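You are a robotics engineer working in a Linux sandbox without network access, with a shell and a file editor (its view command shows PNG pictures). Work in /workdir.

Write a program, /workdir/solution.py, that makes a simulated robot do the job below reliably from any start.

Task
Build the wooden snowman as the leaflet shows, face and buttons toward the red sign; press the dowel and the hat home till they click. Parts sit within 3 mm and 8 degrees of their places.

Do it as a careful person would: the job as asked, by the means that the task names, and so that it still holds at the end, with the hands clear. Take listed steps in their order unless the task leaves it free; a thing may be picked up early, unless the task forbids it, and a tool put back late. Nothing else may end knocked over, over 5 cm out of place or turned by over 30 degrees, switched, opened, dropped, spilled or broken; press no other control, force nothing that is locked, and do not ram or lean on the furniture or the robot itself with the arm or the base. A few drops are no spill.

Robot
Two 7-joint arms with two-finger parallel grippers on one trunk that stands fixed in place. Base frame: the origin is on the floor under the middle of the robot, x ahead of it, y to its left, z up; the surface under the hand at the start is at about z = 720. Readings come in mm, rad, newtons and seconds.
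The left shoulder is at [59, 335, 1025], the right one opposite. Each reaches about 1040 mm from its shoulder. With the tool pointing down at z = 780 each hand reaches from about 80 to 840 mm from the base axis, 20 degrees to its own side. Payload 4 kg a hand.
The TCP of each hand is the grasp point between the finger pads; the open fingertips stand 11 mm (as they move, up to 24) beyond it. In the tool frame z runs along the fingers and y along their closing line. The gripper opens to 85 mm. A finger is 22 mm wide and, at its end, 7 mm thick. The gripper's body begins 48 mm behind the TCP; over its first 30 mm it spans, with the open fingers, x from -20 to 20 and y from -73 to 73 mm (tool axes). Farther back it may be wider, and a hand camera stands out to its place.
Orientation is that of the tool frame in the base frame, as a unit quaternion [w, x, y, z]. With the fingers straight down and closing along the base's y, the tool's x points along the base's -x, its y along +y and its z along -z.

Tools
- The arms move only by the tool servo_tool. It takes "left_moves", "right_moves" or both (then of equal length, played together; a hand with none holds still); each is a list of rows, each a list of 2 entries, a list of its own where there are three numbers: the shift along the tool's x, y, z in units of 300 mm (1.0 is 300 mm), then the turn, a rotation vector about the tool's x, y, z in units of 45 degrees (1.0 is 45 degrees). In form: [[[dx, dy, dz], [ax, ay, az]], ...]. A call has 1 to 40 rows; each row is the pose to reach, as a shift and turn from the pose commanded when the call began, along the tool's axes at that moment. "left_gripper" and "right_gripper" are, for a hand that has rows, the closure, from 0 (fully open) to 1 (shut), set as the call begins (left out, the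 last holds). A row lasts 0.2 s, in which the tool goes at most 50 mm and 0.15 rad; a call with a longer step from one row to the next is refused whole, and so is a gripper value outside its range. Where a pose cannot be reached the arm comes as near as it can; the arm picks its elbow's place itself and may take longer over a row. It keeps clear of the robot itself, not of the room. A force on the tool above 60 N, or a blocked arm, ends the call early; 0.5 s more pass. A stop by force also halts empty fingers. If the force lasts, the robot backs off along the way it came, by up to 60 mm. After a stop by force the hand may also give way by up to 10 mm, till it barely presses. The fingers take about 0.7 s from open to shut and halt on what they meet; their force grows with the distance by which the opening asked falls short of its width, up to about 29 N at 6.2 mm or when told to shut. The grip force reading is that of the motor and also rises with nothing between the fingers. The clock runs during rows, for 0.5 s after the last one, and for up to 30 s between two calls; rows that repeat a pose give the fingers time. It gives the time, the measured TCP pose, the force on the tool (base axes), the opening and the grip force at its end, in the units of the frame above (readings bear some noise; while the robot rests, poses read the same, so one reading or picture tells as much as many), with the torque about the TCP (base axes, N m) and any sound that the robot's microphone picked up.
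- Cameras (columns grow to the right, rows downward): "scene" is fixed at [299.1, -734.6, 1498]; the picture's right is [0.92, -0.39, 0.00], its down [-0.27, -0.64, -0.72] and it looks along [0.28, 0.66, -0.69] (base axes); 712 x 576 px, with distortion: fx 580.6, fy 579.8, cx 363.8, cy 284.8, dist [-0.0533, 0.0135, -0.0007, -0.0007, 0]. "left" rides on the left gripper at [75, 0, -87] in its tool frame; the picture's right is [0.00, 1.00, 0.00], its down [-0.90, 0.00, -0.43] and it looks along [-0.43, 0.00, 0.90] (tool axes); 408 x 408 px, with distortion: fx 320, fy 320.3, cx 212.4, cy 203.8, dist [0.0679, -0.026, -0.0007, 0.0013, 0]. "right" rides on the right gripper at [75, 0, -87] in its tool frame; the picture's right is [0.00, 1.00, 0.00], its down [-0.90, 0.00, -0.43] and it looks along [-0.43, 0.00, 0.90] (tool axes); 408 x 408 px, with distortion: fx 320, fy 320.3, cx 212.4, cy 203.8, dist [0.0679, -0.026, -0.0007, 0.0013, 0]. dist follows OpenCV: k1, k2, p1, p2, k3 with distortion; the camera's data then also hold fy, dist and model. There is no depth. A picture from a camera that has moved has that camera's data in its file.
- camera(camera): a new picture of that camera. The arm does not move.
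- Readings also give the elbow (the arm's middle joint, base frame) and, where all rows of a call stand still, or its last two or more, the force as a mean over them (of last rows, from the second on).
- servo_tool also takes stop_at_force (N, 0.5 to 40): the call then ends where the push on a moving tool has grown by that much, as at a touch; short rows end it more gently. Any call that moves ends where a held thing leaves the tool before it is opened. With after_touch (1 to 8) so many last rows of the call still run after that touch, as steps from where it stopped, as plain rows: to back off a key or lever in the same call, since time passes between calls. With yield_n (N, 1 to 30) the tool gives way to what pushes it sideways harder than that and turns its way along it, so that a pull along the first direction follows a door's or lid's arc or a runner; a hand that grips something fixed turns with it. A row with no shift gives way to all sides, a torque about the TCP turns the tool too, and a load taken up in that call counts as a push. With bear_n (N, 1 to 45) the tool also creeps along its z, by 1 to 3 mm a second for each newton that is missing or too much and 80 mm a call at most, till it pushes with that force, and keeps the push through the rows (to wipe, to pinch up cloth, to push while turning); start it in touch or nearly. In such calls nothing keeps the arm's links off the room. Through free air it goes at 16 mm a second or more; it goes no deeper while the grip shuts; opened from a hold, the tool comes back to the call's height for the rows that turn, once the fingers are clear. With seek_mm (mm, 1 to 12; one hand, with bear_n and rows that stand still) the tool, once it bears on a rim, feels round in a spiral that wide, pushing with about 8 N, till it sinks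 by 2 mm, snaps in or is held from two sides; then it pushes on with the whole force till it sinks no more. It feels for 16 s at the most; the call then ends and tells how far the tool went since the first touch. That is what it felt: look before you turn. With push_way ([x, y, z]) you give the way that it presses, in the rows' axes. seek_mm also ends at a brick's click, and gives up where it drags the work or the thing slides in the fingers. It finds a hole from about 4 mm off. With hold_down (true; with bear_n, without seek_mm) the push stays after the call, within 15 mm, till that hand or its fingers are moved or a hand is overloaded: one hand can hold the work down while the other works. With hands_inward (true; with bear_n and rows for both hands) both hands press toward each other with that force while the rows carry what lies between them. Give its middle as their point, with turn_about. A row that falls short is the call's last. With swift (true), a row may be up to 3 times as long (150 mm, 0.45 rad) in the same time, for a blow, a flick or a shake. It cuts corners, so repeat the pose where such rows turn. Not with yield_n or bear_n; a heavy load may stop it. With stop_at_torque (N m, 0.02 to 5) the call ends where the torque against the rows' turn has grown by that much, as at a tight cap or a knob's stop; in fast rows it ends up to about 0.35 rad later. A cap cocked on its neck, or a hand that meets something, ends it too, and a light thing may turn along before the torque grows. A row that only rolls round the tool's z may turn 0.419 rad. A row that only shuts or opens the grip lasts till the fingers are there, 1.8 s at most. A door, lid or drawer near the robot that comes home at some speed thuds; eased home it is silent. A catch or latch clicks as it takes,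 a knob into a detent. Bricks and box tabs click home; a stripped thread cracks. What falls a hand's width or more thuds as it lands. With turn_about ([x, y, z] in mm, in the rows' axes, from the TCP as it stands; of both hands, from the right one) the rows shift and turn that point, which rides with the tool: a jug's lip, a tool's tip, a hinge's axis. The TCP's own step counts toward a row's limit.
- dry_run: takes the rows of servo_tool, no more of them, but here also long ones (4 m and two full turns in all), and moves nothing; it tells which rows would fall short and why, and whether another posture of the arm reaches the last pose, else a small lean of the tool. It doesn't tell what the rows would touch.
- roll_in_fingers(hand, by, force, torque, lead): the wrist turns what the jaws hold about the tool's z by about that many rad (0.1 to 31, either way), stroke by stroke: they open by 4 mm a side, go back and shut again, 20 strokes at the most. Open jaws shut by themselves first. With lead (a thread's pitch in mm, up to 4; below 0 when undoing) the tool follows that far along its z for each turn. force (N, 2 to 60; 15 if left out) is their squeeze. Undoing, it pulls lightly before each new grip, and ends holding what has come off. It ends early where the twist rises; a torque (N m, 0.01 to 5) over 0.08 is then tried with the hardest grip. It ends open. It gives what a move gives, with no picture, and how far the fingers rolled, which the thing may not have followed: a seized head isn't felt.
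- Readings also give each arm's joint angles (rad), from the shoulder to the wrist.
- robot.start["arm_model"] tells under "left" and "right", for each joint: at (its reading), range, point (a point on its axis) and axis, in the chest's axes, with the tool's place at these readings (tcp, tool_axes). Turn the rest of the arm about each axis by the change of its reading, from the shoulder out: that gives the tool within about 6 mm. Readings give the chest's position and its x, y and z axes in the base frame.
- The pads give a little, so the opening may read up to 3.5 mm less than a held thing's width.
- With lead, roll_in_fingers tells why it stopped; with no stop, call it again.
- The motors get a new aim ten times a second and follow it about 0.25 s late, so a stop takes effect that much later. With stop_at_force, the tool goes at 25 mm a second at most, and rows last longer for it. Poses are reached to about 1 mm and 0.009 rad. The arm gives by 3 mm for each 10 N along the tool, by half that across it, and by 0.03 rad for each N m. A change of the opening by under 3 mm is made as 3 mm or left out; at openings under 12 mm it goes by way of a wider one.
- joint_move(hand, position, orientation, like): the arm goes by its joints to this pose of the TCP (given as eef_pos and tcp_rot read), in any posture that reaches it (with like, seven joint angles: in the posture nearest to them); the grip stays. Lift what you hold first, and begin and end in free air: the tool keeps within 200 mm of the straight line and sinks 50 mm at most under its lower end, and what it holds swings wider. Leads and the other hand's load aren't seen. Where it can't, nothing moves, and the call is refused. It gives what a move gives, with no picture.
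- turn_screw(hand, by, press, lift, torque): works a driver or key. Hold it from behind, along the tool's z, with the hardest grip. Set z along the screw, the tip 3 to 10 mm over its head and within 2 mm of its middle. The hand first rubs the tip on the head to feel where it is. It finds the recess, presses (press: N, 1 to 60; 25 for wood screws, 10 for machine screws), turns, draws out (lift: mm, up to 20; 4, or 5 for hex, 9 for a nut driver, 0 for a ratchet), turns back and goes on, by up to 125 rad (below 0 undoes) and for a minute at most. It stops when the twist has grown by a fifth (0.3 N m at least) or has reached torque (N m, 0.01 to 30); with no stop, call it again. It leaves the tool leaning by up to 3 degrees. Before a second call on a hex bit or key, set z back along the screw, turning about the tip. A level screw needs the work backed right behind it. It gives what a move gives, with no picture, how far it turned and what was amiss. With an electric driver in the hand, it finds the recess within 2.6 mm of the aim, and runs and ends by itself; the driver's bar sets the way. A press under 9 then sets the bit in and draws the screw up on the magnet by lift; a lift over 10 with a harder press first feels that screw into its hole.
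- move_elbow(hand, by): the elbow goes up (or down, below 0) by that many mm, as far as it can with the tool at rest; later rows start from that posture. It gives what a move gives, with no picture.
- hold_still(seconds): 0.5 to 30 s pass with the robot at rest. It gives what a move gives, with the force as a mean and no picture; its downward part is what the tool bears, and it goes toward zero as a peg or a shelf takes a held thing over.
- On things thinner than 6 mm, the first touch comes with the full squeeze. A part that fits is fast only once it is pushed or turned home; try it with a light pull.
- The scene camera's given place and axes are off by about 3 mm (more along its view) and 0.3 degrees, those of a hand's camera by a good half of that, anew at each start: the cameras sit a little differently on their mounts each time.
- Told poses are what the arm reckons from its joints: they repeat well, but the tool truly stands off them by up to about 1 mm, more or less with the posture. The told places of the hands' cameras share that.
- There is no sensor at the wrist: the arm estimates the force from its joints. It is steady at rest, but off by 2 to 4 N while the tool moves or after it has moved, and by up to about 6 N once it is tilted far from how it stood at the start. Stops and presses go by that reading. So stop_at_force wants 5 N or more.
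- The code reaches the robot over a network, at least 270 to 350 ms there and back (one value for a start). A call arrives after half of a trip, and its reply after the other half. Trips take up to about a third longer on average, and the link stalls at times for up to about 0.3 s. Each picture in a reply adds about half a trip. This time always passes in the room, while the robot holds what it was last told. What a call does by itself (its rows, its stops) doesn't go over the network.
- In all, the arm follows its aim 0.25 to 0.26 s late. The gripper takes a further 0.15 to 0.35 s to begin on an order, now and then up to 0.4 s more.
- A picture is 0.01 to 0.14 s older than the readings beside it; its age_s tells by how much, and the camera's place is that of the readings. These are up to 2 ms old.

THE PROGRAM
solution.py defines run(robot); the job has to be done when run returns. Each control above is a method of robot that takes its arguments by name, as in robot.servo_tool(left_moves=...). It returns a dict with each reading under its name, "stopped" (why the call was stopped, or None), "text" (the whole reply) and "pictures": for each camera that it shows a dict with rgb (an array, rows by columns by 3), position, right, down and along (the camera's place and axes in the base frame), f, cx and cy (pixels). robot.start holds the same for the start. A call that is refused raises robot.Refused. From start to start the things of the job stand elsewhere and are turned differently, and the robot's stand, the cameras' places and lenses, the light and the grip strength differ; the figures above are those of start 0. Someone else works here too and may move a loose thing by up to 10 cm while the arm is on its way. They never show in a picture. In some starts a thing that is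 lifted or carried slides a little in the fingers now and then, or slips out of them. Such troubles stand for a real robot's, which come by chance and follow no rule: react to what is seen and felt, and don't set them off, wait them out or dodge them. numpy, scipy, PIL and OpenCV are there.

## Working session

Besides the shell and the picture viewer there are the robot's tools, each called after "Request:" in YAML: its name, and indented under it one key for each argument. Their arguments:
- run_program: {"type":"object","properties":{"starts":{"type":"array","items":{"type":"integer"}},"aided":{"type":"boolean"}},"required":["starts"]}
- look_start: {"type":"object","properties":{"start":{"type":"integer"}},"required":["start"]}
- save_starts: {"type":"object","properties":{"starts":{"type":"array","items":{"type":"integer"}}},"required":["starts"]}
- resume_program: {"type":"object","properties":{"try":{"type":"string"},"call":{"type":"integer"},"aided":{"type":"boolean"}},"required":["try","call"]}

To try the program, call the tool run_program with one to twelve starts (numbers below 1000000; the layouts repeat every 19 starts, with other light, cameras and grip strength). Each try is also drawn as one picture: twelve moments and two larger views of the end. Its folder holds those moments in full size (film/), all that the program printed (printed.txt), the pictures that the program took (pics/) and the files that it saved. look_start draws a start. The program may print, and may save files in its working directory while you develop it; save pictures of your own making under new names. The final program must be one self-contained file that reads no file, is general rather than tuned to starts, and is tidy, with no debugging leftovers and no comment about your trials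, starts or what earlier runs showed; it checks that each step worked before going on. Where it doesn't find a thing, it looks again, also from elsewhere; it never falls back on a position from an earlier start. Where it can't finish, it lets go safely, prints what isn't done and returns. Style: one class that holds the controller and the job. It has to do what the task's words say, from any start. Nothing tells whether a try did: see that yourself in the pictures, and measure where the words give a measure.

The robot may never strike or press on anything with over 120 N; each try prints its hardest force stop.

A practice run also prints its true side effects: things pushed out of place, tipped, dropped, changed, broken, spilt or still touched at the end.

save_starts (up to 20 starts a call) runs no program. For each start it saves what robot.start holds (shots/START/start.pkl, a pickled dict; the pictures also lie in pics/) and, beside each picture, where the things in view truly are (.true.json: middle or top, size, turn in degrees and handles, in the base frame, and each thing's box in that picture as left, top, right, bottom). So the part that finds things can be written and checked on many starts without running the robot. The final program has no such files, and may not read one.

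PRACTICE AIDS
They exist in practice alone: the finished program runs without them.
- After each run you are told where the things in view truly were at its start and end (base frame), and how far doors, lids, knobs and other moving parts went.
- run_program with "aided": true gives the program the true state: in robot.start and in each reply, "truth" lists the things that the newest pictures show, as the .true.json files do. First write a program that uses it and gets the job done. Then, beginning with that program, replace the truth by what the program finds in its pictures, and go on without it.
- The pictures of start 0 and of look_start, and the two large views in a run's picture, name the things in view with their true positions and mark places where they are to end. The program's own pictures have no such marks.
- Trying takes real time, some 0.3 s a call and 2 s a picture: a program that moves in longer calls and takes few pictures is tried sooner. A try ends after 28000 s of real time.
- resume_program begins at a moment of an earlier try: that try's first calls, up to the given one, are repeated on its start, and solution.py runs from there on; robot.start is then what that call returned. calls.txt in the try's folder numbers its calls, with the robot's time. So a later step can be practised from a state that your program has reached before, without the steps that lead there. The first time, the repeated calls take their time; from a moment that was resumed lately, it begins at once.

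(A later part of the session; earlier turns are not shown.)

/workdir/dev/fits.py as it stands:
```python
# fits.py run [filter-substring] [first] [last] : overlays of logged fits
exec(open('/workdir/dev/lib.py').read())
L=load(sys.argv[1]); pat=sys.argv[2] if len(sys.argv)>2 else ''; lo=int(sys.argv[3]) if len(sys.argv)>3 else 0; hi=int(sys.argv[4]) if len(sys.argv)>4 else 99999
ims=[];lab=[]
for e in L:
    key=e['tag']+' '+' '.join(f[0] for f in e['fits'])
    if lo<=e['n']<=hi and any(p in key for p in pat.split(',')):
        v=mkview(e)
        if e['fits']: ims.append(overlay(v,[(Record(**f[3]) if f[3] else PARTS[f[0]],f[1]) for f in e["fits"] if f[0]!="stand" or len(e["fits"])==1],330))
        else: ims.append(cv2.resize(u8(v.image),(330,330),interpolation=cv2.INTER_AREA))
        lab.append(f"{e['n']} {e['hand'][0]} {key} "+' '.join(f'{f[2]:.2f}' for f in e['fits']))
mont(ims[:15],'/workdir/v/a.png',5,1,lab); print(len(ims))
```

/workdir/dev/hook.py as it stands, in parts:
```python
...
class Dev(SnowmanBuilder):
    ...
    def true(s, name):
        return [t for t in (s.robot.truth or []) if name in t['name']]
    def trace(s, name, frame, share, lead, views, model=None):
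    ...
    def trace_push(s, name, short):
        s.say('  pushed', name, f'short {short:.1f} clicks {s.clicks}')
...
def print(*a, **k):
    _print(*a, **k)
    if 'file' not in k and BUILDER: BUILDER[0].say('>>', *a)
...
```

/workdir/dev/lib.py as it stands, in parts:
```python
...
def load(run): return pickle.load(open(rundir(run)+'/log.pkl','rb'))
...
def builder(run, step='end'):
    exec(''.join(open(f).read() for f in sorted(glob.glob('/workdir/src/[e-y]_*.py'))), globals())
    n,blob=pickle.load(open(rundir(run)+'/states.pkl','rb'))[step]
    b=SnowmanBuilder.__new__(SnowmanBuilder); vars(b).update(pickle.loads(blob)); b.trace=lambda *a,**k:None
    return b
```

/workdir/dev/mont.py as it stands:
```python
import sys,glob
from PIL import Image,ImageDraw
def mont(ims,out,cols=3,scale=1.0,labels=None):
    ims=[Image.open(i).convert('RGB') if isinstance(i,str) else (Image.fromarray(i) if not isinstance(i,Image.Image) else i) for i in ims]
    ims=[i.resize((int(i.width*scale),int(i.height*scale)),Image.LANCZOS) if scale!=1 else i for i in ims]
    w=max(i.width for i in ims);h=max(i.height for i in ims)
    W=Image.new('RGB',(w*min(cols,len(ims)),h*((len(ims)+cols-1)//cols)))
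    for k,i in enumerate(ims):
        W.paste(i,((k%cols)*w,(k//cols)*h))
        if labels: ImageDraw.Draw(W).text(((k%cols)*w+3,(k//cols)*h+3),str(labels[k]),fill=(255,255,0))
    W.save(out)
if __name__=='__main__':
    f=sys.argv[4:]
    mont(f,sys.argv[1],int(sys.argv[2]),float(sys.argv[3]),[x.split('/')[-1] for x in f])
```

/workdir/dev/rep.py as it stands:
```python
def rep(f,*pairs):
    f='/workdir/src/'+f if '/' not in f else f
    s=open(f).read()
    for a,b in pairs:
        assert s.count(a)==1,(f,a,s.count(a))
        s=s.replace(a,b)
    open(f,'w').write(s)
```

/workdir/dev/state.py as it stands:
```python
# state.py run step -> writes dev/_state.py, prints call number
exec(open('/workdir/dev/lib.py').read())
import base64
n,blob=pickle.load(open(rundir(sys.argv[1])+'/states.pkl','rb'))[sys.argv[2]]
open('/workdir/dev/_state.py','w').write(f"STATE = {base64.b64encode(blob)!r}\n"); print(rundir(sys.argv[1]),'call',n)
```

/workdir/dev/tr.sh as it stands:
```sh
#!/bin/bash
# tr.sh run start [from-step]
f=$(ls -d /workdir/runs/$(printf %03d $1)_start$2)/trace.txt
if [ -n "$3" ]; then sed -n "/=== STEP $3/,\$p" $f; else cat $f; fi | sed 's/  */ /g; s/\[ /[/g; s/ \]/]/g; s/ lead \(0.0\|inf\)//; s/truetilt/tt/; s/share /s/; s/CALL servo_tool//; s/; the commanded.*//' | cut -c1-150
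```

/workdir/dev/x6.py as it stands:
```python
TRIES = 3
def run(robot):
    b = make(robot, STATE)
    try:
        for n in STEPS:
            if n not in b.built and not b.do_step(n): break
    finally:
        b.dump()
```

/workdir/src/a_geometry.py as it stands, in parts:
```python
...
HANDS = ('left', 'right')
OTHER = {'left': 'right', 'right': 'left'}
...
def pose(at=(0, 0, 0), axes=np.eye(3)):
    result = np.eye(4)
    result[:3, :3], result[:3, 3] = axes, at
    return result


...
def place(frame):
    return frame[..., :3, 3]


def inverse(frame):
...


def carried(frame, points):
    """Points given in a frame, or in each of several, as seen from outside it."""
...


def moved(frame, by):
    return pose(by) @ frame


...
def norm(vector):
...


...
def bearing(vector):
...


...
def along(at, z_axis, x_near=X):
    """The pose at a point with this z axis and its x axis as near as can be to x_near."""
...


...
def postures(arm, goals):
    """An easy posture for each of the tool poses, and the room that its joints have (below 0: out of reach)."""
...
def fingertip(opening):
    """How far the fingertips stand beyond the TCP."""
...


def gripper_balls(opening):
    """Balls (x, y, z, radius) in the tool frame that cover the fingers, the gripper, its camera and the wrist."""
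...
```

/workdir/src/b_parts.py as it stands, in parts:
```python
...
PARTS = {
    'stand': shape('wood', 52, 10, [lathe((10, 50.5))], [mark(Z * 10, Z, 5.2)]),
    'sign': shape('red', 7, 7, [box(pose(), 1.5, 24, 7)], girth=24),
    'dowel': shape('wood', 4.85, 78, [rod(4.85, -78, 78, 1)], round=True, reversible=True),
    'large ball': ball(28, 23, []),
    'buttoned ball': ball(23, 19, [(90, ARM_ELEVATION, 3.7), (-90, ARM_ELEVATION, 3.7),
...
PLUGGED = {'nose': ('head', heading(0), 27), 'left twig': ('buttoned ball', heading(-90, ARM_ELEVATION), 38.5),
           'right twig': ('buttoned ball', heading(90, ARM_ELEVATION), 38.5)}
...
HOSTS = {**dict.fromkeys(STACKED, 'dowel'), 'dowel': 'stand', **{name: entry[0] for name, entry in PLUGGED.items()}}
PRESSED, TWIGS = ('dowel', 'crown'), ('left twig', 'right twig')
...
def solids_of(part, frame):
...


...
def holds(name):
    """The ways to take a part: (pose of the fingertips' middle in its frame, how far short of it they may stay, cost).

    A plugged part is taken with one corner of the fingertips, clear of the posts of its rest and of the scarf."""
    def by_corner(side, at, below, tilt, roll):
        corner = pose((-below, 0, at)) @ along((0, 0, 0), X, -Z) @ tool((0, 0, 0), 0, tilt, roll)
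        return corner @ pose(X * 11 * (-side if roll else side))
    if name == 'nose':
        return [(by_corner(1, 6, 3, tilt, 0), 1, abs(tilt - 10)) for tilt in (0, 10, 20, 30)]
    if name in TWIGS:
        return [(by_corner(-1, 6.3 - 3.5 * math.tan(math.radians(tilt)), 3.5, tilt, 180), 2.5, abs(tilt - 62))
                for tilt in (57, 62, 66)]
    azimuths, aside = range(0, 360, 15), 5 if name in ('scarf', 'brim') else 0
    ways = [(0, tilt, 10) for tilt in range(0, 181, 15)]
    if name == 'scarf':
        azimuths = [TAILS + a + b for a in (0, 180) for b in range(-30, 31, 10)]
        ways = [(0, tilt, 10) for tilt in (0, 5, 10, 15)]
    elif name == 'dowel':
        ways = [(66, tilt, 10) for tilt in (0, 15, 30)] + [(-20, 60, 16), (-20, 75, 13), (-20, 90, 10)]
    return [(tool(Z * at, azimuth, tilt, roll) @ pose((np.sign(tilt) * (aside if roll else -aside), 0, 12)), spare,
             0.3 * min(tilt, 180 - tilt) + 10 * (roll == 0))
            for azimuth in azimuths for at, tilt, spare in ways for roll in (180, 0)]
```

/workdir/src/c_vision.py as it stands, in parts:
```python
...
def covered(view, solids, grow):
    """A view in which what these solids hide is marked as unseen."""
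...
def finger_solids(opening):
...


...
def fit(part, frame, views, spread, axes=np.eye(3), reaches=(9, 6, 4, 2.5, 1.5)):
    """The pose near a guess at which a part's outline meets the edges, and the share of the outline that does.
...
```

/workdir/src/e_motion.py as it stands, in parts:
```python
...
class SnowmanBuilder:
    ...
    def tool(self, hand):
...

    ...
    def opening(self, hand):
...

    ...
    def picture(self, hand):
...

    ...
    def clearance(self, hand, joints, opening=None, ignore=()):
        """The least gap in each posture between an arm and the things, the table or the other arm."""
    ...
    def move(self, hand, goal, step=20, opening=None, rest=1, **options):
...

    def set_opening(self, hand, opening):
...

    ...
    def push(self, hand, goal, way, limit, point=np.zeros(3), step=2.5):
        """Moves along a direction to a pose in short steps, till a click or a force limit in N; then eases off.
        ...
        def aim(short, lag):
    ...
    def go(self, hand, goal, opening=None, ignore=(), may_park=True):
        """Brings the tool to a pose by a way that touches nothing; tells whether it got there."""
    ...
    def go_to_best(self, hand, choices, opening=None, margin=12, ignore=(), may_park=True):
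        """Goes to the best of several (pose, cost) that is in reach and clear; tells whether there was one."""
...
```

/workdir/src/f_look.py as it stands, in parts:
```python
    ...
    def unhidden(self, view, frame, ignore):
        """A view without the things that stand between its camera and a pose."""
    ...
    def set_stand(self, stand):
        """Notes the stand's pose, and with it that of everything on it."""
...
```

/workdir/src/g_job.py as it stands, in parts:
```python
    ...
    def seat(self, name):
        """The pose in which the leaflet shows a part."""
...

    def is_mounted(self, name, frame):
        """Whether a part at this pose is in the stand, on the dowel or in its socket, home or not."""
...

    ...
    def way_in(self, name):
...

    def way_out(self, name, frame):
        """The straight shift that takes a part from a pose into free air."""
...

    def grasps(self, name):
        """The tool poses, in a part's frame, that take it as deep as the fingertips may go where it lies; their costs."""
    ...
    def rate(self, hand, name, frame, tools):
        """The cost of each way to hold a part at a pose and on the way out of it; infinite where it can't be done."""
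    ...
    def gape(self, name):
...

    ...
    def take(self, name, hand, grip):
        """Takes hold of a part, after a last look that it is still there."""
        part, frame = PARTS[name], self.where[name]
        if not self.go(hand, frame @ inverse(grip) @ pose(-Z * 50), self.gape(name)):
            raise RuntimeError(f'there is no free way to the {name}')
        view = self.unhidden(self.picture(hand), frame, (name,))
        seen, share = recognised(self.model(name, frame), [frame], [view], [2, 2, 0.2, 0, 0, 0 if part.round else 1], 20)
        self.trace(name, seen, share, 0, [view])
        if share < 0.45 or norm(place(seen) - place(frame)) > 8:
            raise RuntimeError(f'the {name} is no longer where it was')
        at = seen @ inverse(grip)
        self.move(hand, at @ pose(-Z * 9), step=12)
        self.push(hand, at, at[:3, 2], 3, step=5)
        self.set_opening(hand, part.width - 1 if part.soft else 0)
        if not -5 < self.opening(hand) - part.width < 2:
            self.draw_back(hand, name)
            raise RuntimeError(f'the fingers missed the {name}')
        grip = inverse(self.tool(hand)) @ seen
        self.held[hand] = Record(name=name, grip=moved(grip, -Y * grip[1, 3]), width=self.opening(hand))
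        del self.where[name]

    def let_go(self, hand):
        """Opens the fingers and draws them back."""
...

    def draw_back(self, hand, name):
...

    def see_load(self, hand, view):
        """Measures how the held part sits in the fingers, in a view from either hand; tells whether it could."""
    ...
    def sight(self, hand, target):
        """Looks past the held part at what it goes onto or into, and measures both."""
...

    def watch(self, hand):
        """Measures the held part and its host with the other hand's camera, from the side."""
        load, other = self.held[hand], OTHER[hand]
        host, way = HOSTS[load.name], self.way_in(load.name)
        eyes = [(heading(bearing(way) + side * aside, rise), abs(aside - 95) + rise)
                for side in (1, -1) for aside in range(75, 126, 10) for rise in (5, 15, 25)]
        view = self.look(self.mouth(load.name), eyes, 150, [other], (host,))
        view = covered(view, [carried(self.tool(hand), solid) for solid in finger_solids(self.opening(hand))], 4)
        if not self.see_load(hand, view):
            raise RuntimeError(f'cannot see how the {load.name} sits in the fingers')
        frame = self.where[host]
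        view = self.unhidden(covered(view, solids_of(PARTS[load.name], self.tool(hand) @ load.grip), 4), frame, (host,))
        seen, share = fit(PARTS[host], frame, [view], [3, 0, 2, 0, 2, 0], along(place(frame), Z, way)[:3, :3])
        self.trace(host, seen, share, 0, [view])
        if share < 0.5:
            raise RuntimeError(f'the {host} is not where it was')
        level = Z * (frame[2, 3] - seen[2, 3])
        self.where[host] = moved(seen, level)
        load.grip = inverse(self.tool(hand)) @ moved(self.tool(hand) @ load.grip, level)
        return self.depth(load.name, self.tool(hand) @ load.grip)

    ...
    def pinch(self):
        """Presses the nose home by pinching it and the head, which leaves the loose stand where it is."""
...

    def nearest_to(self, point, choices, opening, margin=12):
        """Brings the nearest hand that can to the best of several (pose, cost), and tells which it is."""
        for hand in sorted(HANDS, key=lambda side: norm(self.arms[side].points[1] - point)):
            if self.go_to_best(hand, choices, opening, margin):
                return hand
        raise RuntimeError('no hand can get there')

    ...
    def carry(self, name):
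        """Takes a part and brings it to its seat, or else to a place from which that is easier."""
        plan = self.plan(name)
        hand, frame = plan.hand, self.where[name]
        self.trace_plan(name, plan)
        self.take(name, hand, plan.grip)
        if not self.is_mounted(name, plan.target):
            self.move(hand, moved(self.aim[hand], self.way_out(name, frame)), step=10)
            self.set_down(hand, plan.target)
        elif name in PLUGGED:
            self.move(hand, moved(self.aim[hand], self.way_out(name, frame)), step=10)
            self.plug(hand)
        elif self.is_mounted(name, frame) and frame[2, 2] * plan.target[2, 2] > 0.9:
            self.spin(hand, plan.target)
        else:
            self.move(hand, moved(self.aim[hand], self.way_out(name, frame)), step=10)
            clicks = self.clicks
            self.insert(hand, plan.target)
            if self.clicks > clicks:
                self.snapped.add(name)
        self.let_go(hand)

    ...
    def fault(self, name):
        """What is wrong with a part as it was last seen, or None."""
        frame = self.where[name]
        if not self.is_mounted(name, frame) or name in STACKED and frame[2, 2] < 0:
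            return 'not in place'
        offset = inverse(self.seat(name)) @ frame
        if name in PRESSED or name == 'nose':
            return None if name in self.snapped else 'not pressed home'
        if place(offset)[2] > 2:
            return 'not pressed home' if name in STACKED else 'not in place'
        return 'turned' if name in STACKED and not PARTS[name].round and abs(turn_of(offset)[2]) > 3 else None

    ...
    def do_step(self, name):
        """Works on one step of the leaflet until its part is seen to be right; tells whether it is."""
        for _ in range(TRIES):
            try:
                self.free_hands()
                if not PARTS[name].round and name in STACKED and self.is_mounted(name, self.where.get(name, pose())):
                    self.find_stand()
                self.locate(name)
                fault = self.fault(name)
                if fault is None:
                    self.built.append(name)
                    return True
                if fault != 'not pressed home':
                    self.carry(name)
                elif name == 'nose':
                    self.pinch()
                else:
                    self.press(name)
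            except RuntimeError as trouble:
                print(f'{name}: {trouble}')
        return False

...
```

```bash
cd /workdir && python - <<'EOF'
import json,glob
for s in range(19):
    T=json.load(open(glob.glob(f'shots/{s}/pics/*scene.true.json')[0]))
    T=T if isinstance(T,list) else T.get('things',T)
    print(s,[(t['name'][:4],t['centre'],t['yaw'],t['tilt']) for t in T if t['name'] in('carrot nose','twig arm','log stand')])
EOF
```

```text
0 [('carr', [535.0, 205.0, 742.0], 180.0, 0), ('twig', [515.0, 297.0, 742.0], 90.0, 0), ('twig', [525.0, -397.0, 742.0], -90.0, 0), ('log ', [595.0, -65.0, 743.0], -90.0, 0)]
1 [('carr', [535.0, 205.0, 742.0], 180.0, 0), ('twig', [515.0, 297.0, 742.0], 90.0, 0), ('twig', [525.0, -397.0, 742.0], -90.0, 0), ('log ', [595.0, -65.0, 743.0], -90.0, 0)]
2 [('carr', [535.0, 205.0, 742.0], 180.0, 0), ('twig', [515.0, 297.0, 742.0], 90.0, 0), ('twig', [525.0, -397.0, 742.0], -90.0, 0), ('log ', [595.0, -65.0, 743.0], -90.0, 0)]
3 [('carr', [585.0, 155.0, 742.0], 180.0, 0), ('twig', [565.0, 247.0, 742.0], 90.0, 0), ('twig', [575.0, -447.0, 742.0], -90.0, 0), ('log ', [645.0, -115.0, 743.0], -90.0, 0)]
4 [('carr', [585.0, 155.0, 742.0], 180.0, 0), ('twig', [565.0, 247.0, 742.0], 90.0, 0), ('twig', [575.0, -447.0, 742.0], -90.0, 0), ('log ', [645.0, -115.0, 743.0], -90.0, 0)]
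5 [('carr', [535.0, 205.0, 742.0], 180.0, 0), ('twig', [515.0, 297.0, 742.0], 90.0, 0), ('twig', [525.0, -397.0, 742.0], -90.0, 0), ('log ', [595.0, -65.0, 743.0], -90.0, 0)]
6 [('carr', [535.0, 305.0, 742.0], 180.0, 0), ('twig', [515.0, 397.0, 742.0], 90.0, 0), ('twig', [525.0, -297.0, 742.0], -90.0, 0), ('log ', [595.0, 35.0, 743.0], -90.0, 0)]
7 [('carr', [535.0, 255.0, 742.0], 180.0, 0), ('twig', [515.0, 347.0, 742.0], 90.0, 0), ('twig', [525.0, -347.0, 742.0], -90.0, 0), ('log ', [595.0, -15.0, 743.0], -90.0, 0)]
8 [('carr', [535.0, 205.0, 742.0], 180.0, 0), ('twig', [515.0, 297.0, 742.0], 90.0, 0), ('twig', [525.0, -397.0, 742.0], -90.0, 0), ('log ', [595.0, -65.0, 743.0], -90.0, 0)]
9 [('carr', [535.0, 205.0, 742.0], 180.0, 0), ('twig', [515.0, 297.0, 742.0], 90.0, 0), ('twig', [525.0, -397.0, 742.0], -90.0, 0), ('log ', [595.0, -65.0, 743.0], -90.0, 0)]
10 [('carr', [585.0, 205.0, 742.0], 180.0, 0), ('twig', [565.0, 297.0, 742.0], 90.0, 0), ('twig', [575.0, -397.0, 742.0], -90.0, 0), ('log ', [645.0, -65.0, 743.0], -90.0, 0)]
11 [('carr', [535.0, 205.0, 742.0], 180.0, 0), ('twig', [515.0, 297.0, 742.0], 90.0, 0), ('twig', [525.0, -397.0, 742.0], -90.0, 0), ('log ', [595.0, -65.0, 743.0], -90.0, 0)]
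12 [('carr', [535.0, 155.0, 742.0], 180.0, 0), ('twig', [515.0, 247.0, 742.0], 90.0, 0), ('twig', [525.0, -447.0, 742.0], -90.0, 0), ('log ', [595.0, -115.0, 743.0], -90.0, 0)]
13 [('carr', [585.0, 155.0, 742.0], 180.0, 0), ('twig', [565.0, 247.0, 742.0], 90.0, 0), ('twig', [575.0, -447.0, 742.0], -90.0, 0), ('log ', [645.0, -115.0, 743.0], -90.0, 0)]
14 [('carr', [585.0, 205.0, 742.0], 180.0, 0), ('twig', [565.0, 297.0, 742.0], 90.0, 0), ('twig', [575.0, -397.0, 742.0], -90.0, 0), ('log ', [645.0, -65.0, 743.0], -90.0, 0)]
15 [('carr', [535.0, 255.0, 742.0], 180.0, 0), ('twig', [515.0, 347.0, 742.0], 90.0, 0), ('twig', [525.0, -347.0, 742.0], -90.0, 0), ('log ', [595.0, -15.0, 743.0], -90.0, 0)]
16 [('carr', [535.0, 155.0, 742.0], 180.0, 0), ('twig', [515.0, 247.0, 742.0], 90.0, 0), ('twig', [525.0, -447.0, 742.0], -90.0, 0), ('log ', [595.0, -115.0, 743.0], -90.0, 0)]
17 [('carr', [535.0, 205.0, 742.0], 180.0, 0), ('twig', [515.0, 297.0, 742.0], 90.0, 0), ('twig', [525.0, -397.0, 742.0], -90.0, 0), ('log ', [595.0, -65.0, 743.0], -90.0, 0)]
18 [('carr', [585.0, 155.0, 742.0], 180.0, 0), ('twig', [565.0, 247.0, 742.0], 90.0, 0), ('twig', [575.0, -447.0, 742.0], -90.0, 0), ('log ', [645.0, -115.0, 743.0], -90.0, 0)]
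```

```bash
cd /workdir && cp -r src /workdir/dev/src_backup_031 && python - <<'EOF'
exec(open('dev/rep.py').read())
rep('b_parts.py',("""    if name == 'nose':
        return [(by_corner(1, 6, 3, tilt, 0), 1, abs(tilt - 10)) for tilt in (0, 10, 20, 30)]
""","""    if name == 'nose':
        return [(by_corner(-1, 5.2 + 3.5 / math.tan(math.radians(tilt)), 3.5, tilt, 180), 1.5, abs(tilt - 68))
                for tilt in (62, 68, 74)] + [(by_corner(1, 6, 3, 0, 0), 1, 40)]
"""))
EOF
cat > dev/t_steady.py <<'EOF'
exec(open('/workdir/dev/lib.py').read())
b=builder('19:2','nose')
def hb(T,op):
    B=gripper_balls(op); return carried(T,B[:,:3]),B[:,3]
for dx,dy in ((595,-115),(645,-115),(595,35)):
  b.set_stand(pose((dx,dy,0),b.where['stand'][:3,:3]))
  b.where['nose']=along((dx-60,dy+270,742),-X,Z)
  for name,hand in (('nose','left'),):
    tools,costs=b.grasps(name)
    print(costs, [ (h,b.rate(h,name,b.where[name],tools),b.rate(h,name,b.seat(name),tools)) for h in HANDS])
    for h in HANDS: print(h,postures(b.arms[h],b.where[name]@tools)[1],postures(b.arms[h],b.seat(name)@tools)[1],postures(b.arms[h],b.seat(name)@tools@pose(-Z*60))[1])
    other=OTHER[hand]; seat=b.seat(name); way=b.way_in(name)
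    for k,(hold,_,_) in enumerate(holds(name)):
        if k not in (1,): continue
        home=seat@hold@pose(-Z*fingertip(PARTS[name].width))
        P,R=hb(home,PARTS[name].width+14); P2,R2=hb(moved(home,-way*22),PARTS[name].width); P=np.vstack([P,P2]); R=np.r_[R,R2]
        out=[]
        for tilt in (75,90):
            row=[]
            for aside in list(range(-150,-29,15))+list(range(30,151,15)):
                T=tool(place(b.seat('crown'))+Z*5,bearing(way)+aside,tilt,0)@pose(-Z*(fingertip(29)-7))
                Q,S=hb(T,45); g=(norm(Q[:,None]-P)-R-S[:,None]).min()
                J,room=postures(b.arms[other],[T,T@pose(-Z*50)]); c=b.clearance(other,J,45,('crown','other arm','dowel')).min()
                if room.min()>0.12: row.append(f"{aside}:g{g:.0f}c{c:.0f}r{room.min():.1f}")
            print(dx,dy,name,k,tilt,' '.join(row))
EOF
python dev/t_steady.py
```

```text
[23.14 17.14 60.  ] [('left', array([inf, inf,  0.]), array([12.01,  9.4 ,  7.8 ])), ('right', array([0., 0., 0.]), array([inf, inf,  0.]))]
left [0.1  0.12 0.85] [0.62 0.53 0.47] [0.55 0.45 0.33]
right [0.54 0.47 0.55] [0.22 0.19 0.77] [0.12 0.09 0.71]
595 -115 nose 1 75 -45:g-9c7r0.2 -30:g-28c7r0.3 45:g-8c7r0.1 60:g-8c7r0.4 75:g6c7r0.7 90:g13c7r0.8 105:g12c7r0.5
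595 -115 nose 1 90 45:g-23c7r0.2 60:g-24c7r0.3 75:g-0c7r0.8 90:g10c7r0.7 105:g11c7r0.4
[23.14 17.14 60.  ] [('left', array([inf, inf,  0.]), array([12.01,  9.4 ,   inf])), ('right', array([ 0.  ,  0.  , 35.88]), array([32.4, 40.1,  0. ]))]
left [0.22 0.22 0.8 ] [0.7  0.61 0.13] [ 0.62  0.53 -0.17]
right [0.62 0.54 0.27] [0.34 0.31 0.67] [0.22 0.18 0.62]
645 -115 nose 1 75 -45:g-9c7r0.2 -30:g-28c7r0.3 45:g-8c7r0.3 60:g-8c7r0.6 75:g6c7r0.9 90:g13c7r0.8 105:g12c7r0.4
645 -115 nose 1 90 -30:g-50c7r0.1 30:g-49c7r0.2 45:g-23c7r0.3 60:g-24c7r0.3 75:g-0c7r0.8 90:g10c7r0.6 105:g11c7r0.3
[23.14 17.14 60.  ] [('left', array([inf, inf, inf]), array([19.04, 31.7 ,  0.  ])), ('right', array([inf, inf, inf]), array([12.01,  9.4 ,  0.  ]))]
left [-0.08 -0.11  0.64] [0.38 0.31 0.83] [0.29 0.23 0.71]
right [ 0.54  0.52 -1.  ] [0.53 0.43 0.74] [0.49 0.38 0.61]
595 35 nose 1 75 -30:g-28c7r0.2 30:g-27c7r0.2 45:g-8c7r0.2 60:g-8c7r0.4 75:g6c7r0.7 90:g13c7r1.0 105:g12c7r0.8 120:g11c7r0.2
595 35 nose 1 90 30:g-49c7r0.2 45:g-23c7r0.2 60:g-24c7r0.4 75:g-0c7r0.4 90:g10c7r0.9 105:g11c7r0.6
```

```bash
cd /workdir && python - <<'EOF'
exec(open('dev/rep.py').read())
rep('b_parts.py',("""        return [(by_corner(-1, 5.2 + 3.5 / math.tan(math.radians(tilt)), 3.5, tilt, 180), 1.5, abs(tilt - 68))
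                for tilt in (62, 68, 74)] + [(by_corner(1, 6, 3, 0, 0), 1, 40)]
""","""        return [(by_corner(1, 5.5 + 3 * math.tan(math.radians(tilt)), 3, tilt, 0), 1, 60 - 2 * tilt)
                for tilt in (0, 10, 20, 27)]
"""))
s=open('src/g_job.py').read()
a=s.index("    def watch(self, hand):"); z=s.index("    def nearest_to(")
new='''    def steady(self, hand, name, goals):
        """Holds the stack by its crown, pressed down, so that the camera sees a socket from the side.

        The hand keeps clear of the other one at each of its goals."""
        crown, way = self.seat('crown'), self.way_in(name)
        tip = fingertip(PARTS['crown'].width)
        own, others = gripper_balls(self.gape('crown')), gripper_balls(self.gape(name))
        busy = carried(np.array(goals), others[:, :3])
        choices = []
        for aside, side, tilt in itertools.product(range(90, 151, 5), (1, -1), (75, 82, 90)):
            at = tool(place(crown) + Z * 5, bearing(way) + side * aside, tilt) @ pose(Z * (7 - tip))
            gap = (norm(carried(at, own[:, :3])[:, None, None] - busy) - others[:, 3] - own[:, 3, None, None]).min()
            if gap > 3:
                choices.append((at @ pose(-Z * 60), aside + abs(tilt - 78) + 4 * max(0, 20 - gap)))
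        if not self.go_to_best(hand, choices, self.gape('crown')):
            raise RuntimeError('there is no room to hold the snowman')
        at = self.aim[hand] @ pose(Z * 60)
        self.move(hand, at, step=12)
        self.set_opening(hand, 0)
        self.hold('crown', hand, crown)
        self.move(hand, moved(at, -Z * 3))

    def watch(self, hand):
        """Measures the held part and its host from the side, with the other hand's camera; tells the part's depth."""
        load, other = self.held[hand], OTHER[hand]
        host, way = HOSTS[load.name], self.way_in(load.name)
        view = covered(self.picture(other), [carried(self.tool(hand), solid)
                                             for solid in finger_solids(self.opening(hand))], 4)
        if not self.see_load(hand, view):
            raise RuntimeError(f'cannot see how the {load.name} sits in the fingers')
        frame = self.where[host]
        view = self.unhidden(covered(view, solids_of(PARTS[load.name], self.tool(hand) @ load.grip), 4), frame, (host,))
        axes = along(place(frame), Z, way)[:3, :3]
        starts = [moved(frame, axes[:, 0] * shift) for shift in (0, -3, 3)]
        seen, share = max((fit(PARTS[host], start, [view], [3, 0, 2, 0, 1, 0], axes) for start in starts),
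                          key=lambda entry: entry[1])
        self.trace(host, seen, share, 0, [view])
        if share < 0.5:
            raise RuntimeError(f'the {host} is not where it was')
        level = Z * (frame[2, 3] - seen[2, 3])
        self.where[host] = moved(seen, level)
        load.grip = inverse(self.tool(hand)) @ moved(self.tool(hand) @ load.grip, level)
        return self.depth(load.name, self.tool(hand) @ load.grip)

    def plug(self, hand):
        """Plugs the held part into its socket while the other hand holds the snowman and watches."""
        load, other = self.held[hand], OTHER[hand]
        name = load.name
        full = self.depth(name, self.seat(name))

        def at(depth):
            return self.seat(name) @ pose((up, aside, full - depth)) @ inverse(load.grip)

        def advance(depth, limit):
            self.push(hand, at(depth), self.way_in(name), limit, place(load.grip @ pose(-Z * PARTS[name].half)))
            depth = self.watch(hand)
            self.trace_push(name, -depth)
            return depth
        up = aside = 0
        if not self.is_mounted(name, self.tool(hand) @ load.grip):
            self.sight(hand, self.seat(name))
            if not self.go(hand, at(-14)):
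                raise RuntimeError(f'there is no free way to the snowman with the {name}')
        self.steady(other, name, [self.aim[hand], at(full)])
        depth = self.watch(hand)
        for up, aside in ((0, 0), (0, 1.2), (0, -1.2), (1, 0), (-1, 0), (0, 2.4), (0, -2.4)):
            if depth < 3:
                self.move(hand, at(-7), step=6)
                advance(-2, 3)
                depth = advance(5, 6)
            if depth >= 3:
                depth = advance(full + 2, 8)
                if depth > full - 3:
                    self.let_go(hand)
                    return self.let_go(other)
        self.move(hand, at(-14), step=6)
        self.let_go(other)
        raise RuntimeError(f'the {name} does not go in')

'''
open('src/g_job.py','w').write(s[:a]+new+s[z:])
rep('g_job.py',
("""        self.set_opening(hand, part.width - 1 if part.soft else 0)
        if not -5 < self.opening(hand) - part.width < 2:
            self.draw_back(hand, name)
            raise RuntimeError(f'the fingers missed the {name}')
        grip = inverse(self.tool(hand)) @ seen
""","""        self.grip(name, hand, seen)

    def grip(self, name, hand, frame):
        \"\"\"Shuts the fingers on a part that lies between them.\"\"\"
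        part = PARTS[name]
        self.set_opening(hand, part.width - 1 if part.soft else 0)
        if not -5 < self.opening(hand) - part.width < 2:
            self.draw_back(hand, name)
            raise RuntimeError(f'the fingers missed the {name}')
        grip = inverse(self.tool(hand)) @ frame
"""),
("""        self.set_opening(hand, 0)
        self.hold('crown', hand, crown)
""","""        self.grip('crown', hand, crown)
"""),
("""        elif name in PLUGGED:
            self.move(hand, moved(self.aim[hand], self.way_out(name, frame)), step=10)
            self.plug(hand)
""","""        elif name in PLUGGED:
            if not self.is_mounted(name, frame):
                self.move(hand, moved(self.aim[hand], self.way_out(name, frame)), step=10)
                self.see_load(hand, self.picture(hand))
            return self.plug(hand)
"""),
("""        if name in PRESSED or name == 'nose':
""","""        if name in PRESSED:
"""),
("""                elif name == 'nose':
                    self.pinch()
""",""))
EOF
python dev/state.py 19:2 nose; dev/build.sh dev/_state.py dev/x6.py
```

```text
/workdir/runs/019_start2 call 307
1780 solution.py
```

Request:
resume_program:
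  try: "019_start2"
  call: 307
  aided: true

```text
start 2: the program ran to its end; ended at 886 s after 127 calls; force stops 0; side effects: none; picture: runs/032_start2/film.png
truly, at the start (base frame, mm): large ball middle [616.0, 63.0, 749.0], turned 120.0 degrees; buttoned ball middle [468.0, -334.0, 745.0], turned -176.0 degrees; felt scarf middle [613.0, 285.0, 730.0], turned -152.0 degrees; snowman head middle [432.0, -205.0, 742.0], turned -155.0 degrees; hat brim middle [655.0, -285.0, 737.0], turned -90.0 degrees; carrot nose middle [535.0, 205.0, 742.0], turned 180.0 degrees; twig arm middle [515.0, 297.0, 742.0], turned 90.0 degrees; twig arm middle [525.0, -397.0, 742.0], turned -90.0 degrees; long dowel middle [665.0, -185.0, 804.0], turned 180.0 degrees; hat crown middle [612.0, -413.0, 739.0], turned -43.0 degrees; log stand middle [595.0, -65.0, 743.0], turned -90.0 degrees; snowman project board middle [575.0, -65.0, 738.0], turned -90.0 degrees; snowman leaflet middle [856.0, -39.0, 853.0], turned -93.0 degrees
truly, at the end (base frame, mm): large ball middle [597.0, -64.0, 769.0], turned -168.0 degrees; buttoned ball middle [598.0, -64.0, 811.0], turned -74.0 degrees; felt scarf middle [602.0, -60.0, 834.0], turned -74.0 degrees; hat brim middle [598.0, -64.0, 872.0], turned 107.0 degrees; carrot nose middle [572.0, -72.0, 854.0], turned -163.0 degrees; twig arm middle [614.0, 92.0, 729.0], turned -31.0 degrees; twig arm middle [525.0, -397.0, 742.0], turned -90.0 degrees; hat crown middle [598.0, -63.0, 888.0], turned -44.0 degrees; log stand middle [598.0, -64.0, 743.0], turned -90.0 degrees; snowman project board middle [575.0, -65.0, 738.0], turned -90.0 degrees; snowman leaflet middle [856.0, -39.0, 853.0], turned -93.0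 degrees
left twig: the buttoned ball is not where it was
left twig: the fingers missed the left twig
```

```bash
cd /workdir && dev/tr.sh 32 2 && python dev/fits.py 32 watch,carry,sight 0 200
```

```text
[0 628s] === STEP nose
[2 632s] inspect nose l 1 [535.1 203.6 741.5] az -0.8 tilt 88.4 s0.99 err [0.1 -1.4 -0.5] yaw -0.8 tt 0
[4 636s] inspect nose l 2 [535.1 203.7 741.8] az 22.2 tilt 89.5 s0.99 err [0.1 -1.3 -0.2] yaw -0.2 tt 0
[4 636s] PLAN nose right cost 26 pick az -0 tilt 27 camaz 180 put az -1 tilt 27 camaz 179 [569. -62. 854.] yaw -97 grip [-18.6 0. 25.2]
[9 654s] take nose r 1 [534.9 204.8 742.] az -0.3 tilt 90.0 s1.00 err [-0.1 -0.2 0.] yaw -0.3 tt 0
[15 662s] see_load nose r 1 [535. 204.8 766.6] az -0.3 tilt 90.0 s0.00 err [0. -0.2 0.6] yaw -0.3 tt 0
[17 667s] see_load nose r 1 [546.8 -25.5 893.9] az 17.4 tilt 89.9 s0.00 err [-0.2 0.5 -0.1] yaw -0.2 tt 0
[17 667s] sight stand r 1 [595.2 -63.7 736.] az 179.4 tilt 0.0 s1.00 err [-0.8 0.3 0.] yaw -0.6 tt 0
[17 667s] sight head r 1 [595.9 -63.4 854.] az 178.5 tilt 0.2 s0.81 err [-0.1 -0.4 0.] yaw -0.5 tt 0
[23 681s] see_load nose l 1 [543.4 -61.7 853.8] az 171.6 tilt 90.3 s0.98 err [0.4 0.3 -0.2] yaw 0.4 tt 0
[23 681s] watch head l 1 [595.5 -63.4 853.5] az 178.5 tilt 0.2 s0.96 err [-0.5 -0.4 -0.5] yaw -0.5 tt 0
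[28 687s] see_load nose l 1 [554.8 -62.5 853.6] az 121.9 tilt 90.0 s1.00 err [-0.2 0.5 -0.4] yaw 0.4 tt 0
[28 687s] watch head l 1 [595.6 -63.4 853.6] az 178.5 tilt 0.2 s0.95 err [-0.4 -0.4 -0.4] yaw -0.5 tt 0
[28 687s] pushed nose short 1.9 clicks 2
[32 692s] see_load nose l 1 [562.4 -62.2 853.9] az 172.2 tilt 90.4 s0.97 err [0.4 -0.2 -0.1] yaw 0.4 tt 1
[32 692s] watch head l 1 [595.6 -63.4 853.6] az 178.5 tilt 0.2 s0.96 err [-0.4 -0.4 -0.4] yaw -0.5 tt 0
[32 692s] pushed nose short -5.7 clicks 2
[40 701s] see_load nose l 1 [569.9 -62.5 853.5] az 16.8 tilt 89.5 s0.88 err [-0.1 -0.5 -0.5] yaw -0.6 tt 0
[40 701s] watch head l 1 [597.8 -63.4 853.8] az 178.5 tilt 0.3 s0.92 err [-1.2 -0.4 -0.2] yaw -0.5 tt 1
[40 701s] pushed nose short -11.0 clicks 2
[46 713s] inspect nose r 1 [570.6 -62.3 853.7] az 33.1 tilt 89.8 s0.94 err [0.6 0.7 -0.3] yaw -0.3 tt 1
[49 723s] inspect nose r 2 [570.2 -62.4 854.6] az 99.0 tilt 90.3 s0.93 err [0.2 0.6 0.6] yaw 0.2 tt 1
[49 723s] === DONE nose
[49 723s] === STEP left twig
[51 727s] inspect left twig l 1 [515. 296.3 742.] az 8.3 tilt 90.1 s0.81 err [-0. -0.7 -0.] yaw -0.1 tt 0
[53 730s] inspect left twig l 2 [514.9 296.3 741.7] az 171.5 tilt 90.0 s0.90 err [-0.1 -0.7 -0.3] yaw -0.1 tt 0
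[53 730s] PLAN left twig left cost 23 pick az -90 tilt 62 camaz -90 put az -91 tilt 37 camaz -91 [597. -27. 827.] yaw -91 grip [-8. 0. 22.8]
[57 747s] take left twig l 1 [514.7 296.6 742.] az 89.9 tilt 90.0 s0.87 err [-0.3 -0.4 -0.] yaw -0.1 tt 0
[63 755s] see_load left twig l 1 [514.6 296.5 767.1] az 89.7 tilt 90.6 s1.00 err [-0.4 -0.5 0.1] yaw -0.2 tt 0
[66 765s] see_load left twig l 1 [596.6 8.4 840.4] az -90.7 tilt 67.3 s0.85 err [-1.4 -0.6 1.4] yaw -0.4 tt 25
[66 765s] sight stand l 1 [596.8 -64.5 736.] az 179.4 tilt 0.0 s1.00 err [-1.2 -0.5 -0.] yaw -0.6 tt 0
[66 765s] sight buttoned ball l 1 [597.1 -64.1 811.] az 179.7 tilt 0.4 s0.96 err [-0.9 -1.1 0.] yaw 0.7 tt 0
[74 785s] see_load left twig r 1 [598.1 5.5 844.3] az -90.3 tilt 61.4 s0.88 err [0.1 6.5 5.3] yaw -2.4 tt 28
[74 785s] watch buttoned ball r 1 [597.1 -64. 811.6] az 179.7 tilt 0.1 s0.87 err [-0.9 -1. 0.6] yaw 0.7 tt 0
[78 790s] see_load left twig r 1 [609.8 -34.7 843.2] az -106.5 tilt 87.2 s0.67 err [11.8 -15.7 12.2] yaw -1.7 tt 24
[78 790s] watch buttoned ball r 1 [597.1 -64.2 811.7] az 179.7 tilt 0.1 s0.69 err [-0.9 -1.2 0.7] yaw 1.7 tt 0
[78 790s] pushed left twig short -14.9 clicks 2
[79 790s] see_load left twig r 1 [609.8 -33.9 843.3] az -102.7 tilt 86.4 s0.59 err [11.8 -14.9 12.3] yaw -1.7 tt 24
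[79 790s] watch buttoned ball r 1 [597.1 -64.2 811.8] az 179.7 tilt 0.0 s0.67 err [-0.9 -1.2 0.8] yaw 1.7 tt 0
[79 790s] pushed left twig short -14.2 clicks 2
[85 800s] see_load left twig r 1 [600.9 -45.2 842.3] az -95.2 tilt 86.0 s0.85 err [15.9 -32.2 20.3] yaw -1.4 tt 16
[85 800s] watch buttoned ball r 1 [597.1 -65.4 811.7] az 179.7 tilt 0.1 s0.40 err [-0.9 -1.4 0.7] yaw -17.3 tt 0
[85 800s] >> left twig: the buttoned ball is not where it was
[87 804s] see_load left twig l 1 [498.5 79.7 754.8] az -95.3 tilt 86.6 s0.47 err [14.5 -32.3 18.8] yaw -0.7 tt 13
[96 820s] inspect left twig l 1 [491.8 95.1 747.4] az 95.2 tilt 87.7 s0.62 err [4.8 -16.9 18.4] yaw -179.3 tt 0
[98 824s] inspect left twig l 2 [485. 80.1 728.8] az -77.5 tilt 91.0 s0.52 err [-2. -31.9 -0.2] yaw 179.3 tt 0
[98 824s] PLAN left twig right cost 1017 pick az 88 tilt 62 camaz 88 put az -32 tilt 62 camaz -32 [600. 100. 729.] yaw 148 grip [-8. 0. 23.7]
[101 835s] take left twig r 1 [486.6 80.4 729.2] az -91.6 tilt 90.0 s0.55 err [-0.4 -31.6 0.2] yaw 179.4 tt 0
[107 846s] >> left twig: the fingers missed the left twig
[109 847s] inspect left twig l 1 [484.8 97.7 732.4] az 65.0 tilt 87.7 s0.57 err [-2.2 -16.3 3.4] yaw 179.0 tt 0
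[111 852s] inspect left twig l 2 [485.8 98.7 729.3] az -25.1 tilt 90.3 s0.62 err [-1.2 -15.3 0.3] yaw 179.7 tt 0
[111 852s] PLAN left twig right cost 1017 pick az 89 tilt 62 camaz 89 put az -31 tilt 62 camaz -31 [600. 100. 729.] yaw 149 grip [-8. 0. 23.7]
[113 856s] take left twig r 1 [486.6 98.4 729.2] az -91.4 tilt 90.0 s0.64 err [-0.4 -15.6 0.2] yaw 179.6 tt 0
[121 876s] see_load left twig r 1 [600. 100.2 752.5] az -12.3 tilt 89.4 s0.66 err [-13. 8.2 -1.5] yaw 179.2 tt 0
[127 886s] === FAILED left twig
12
```

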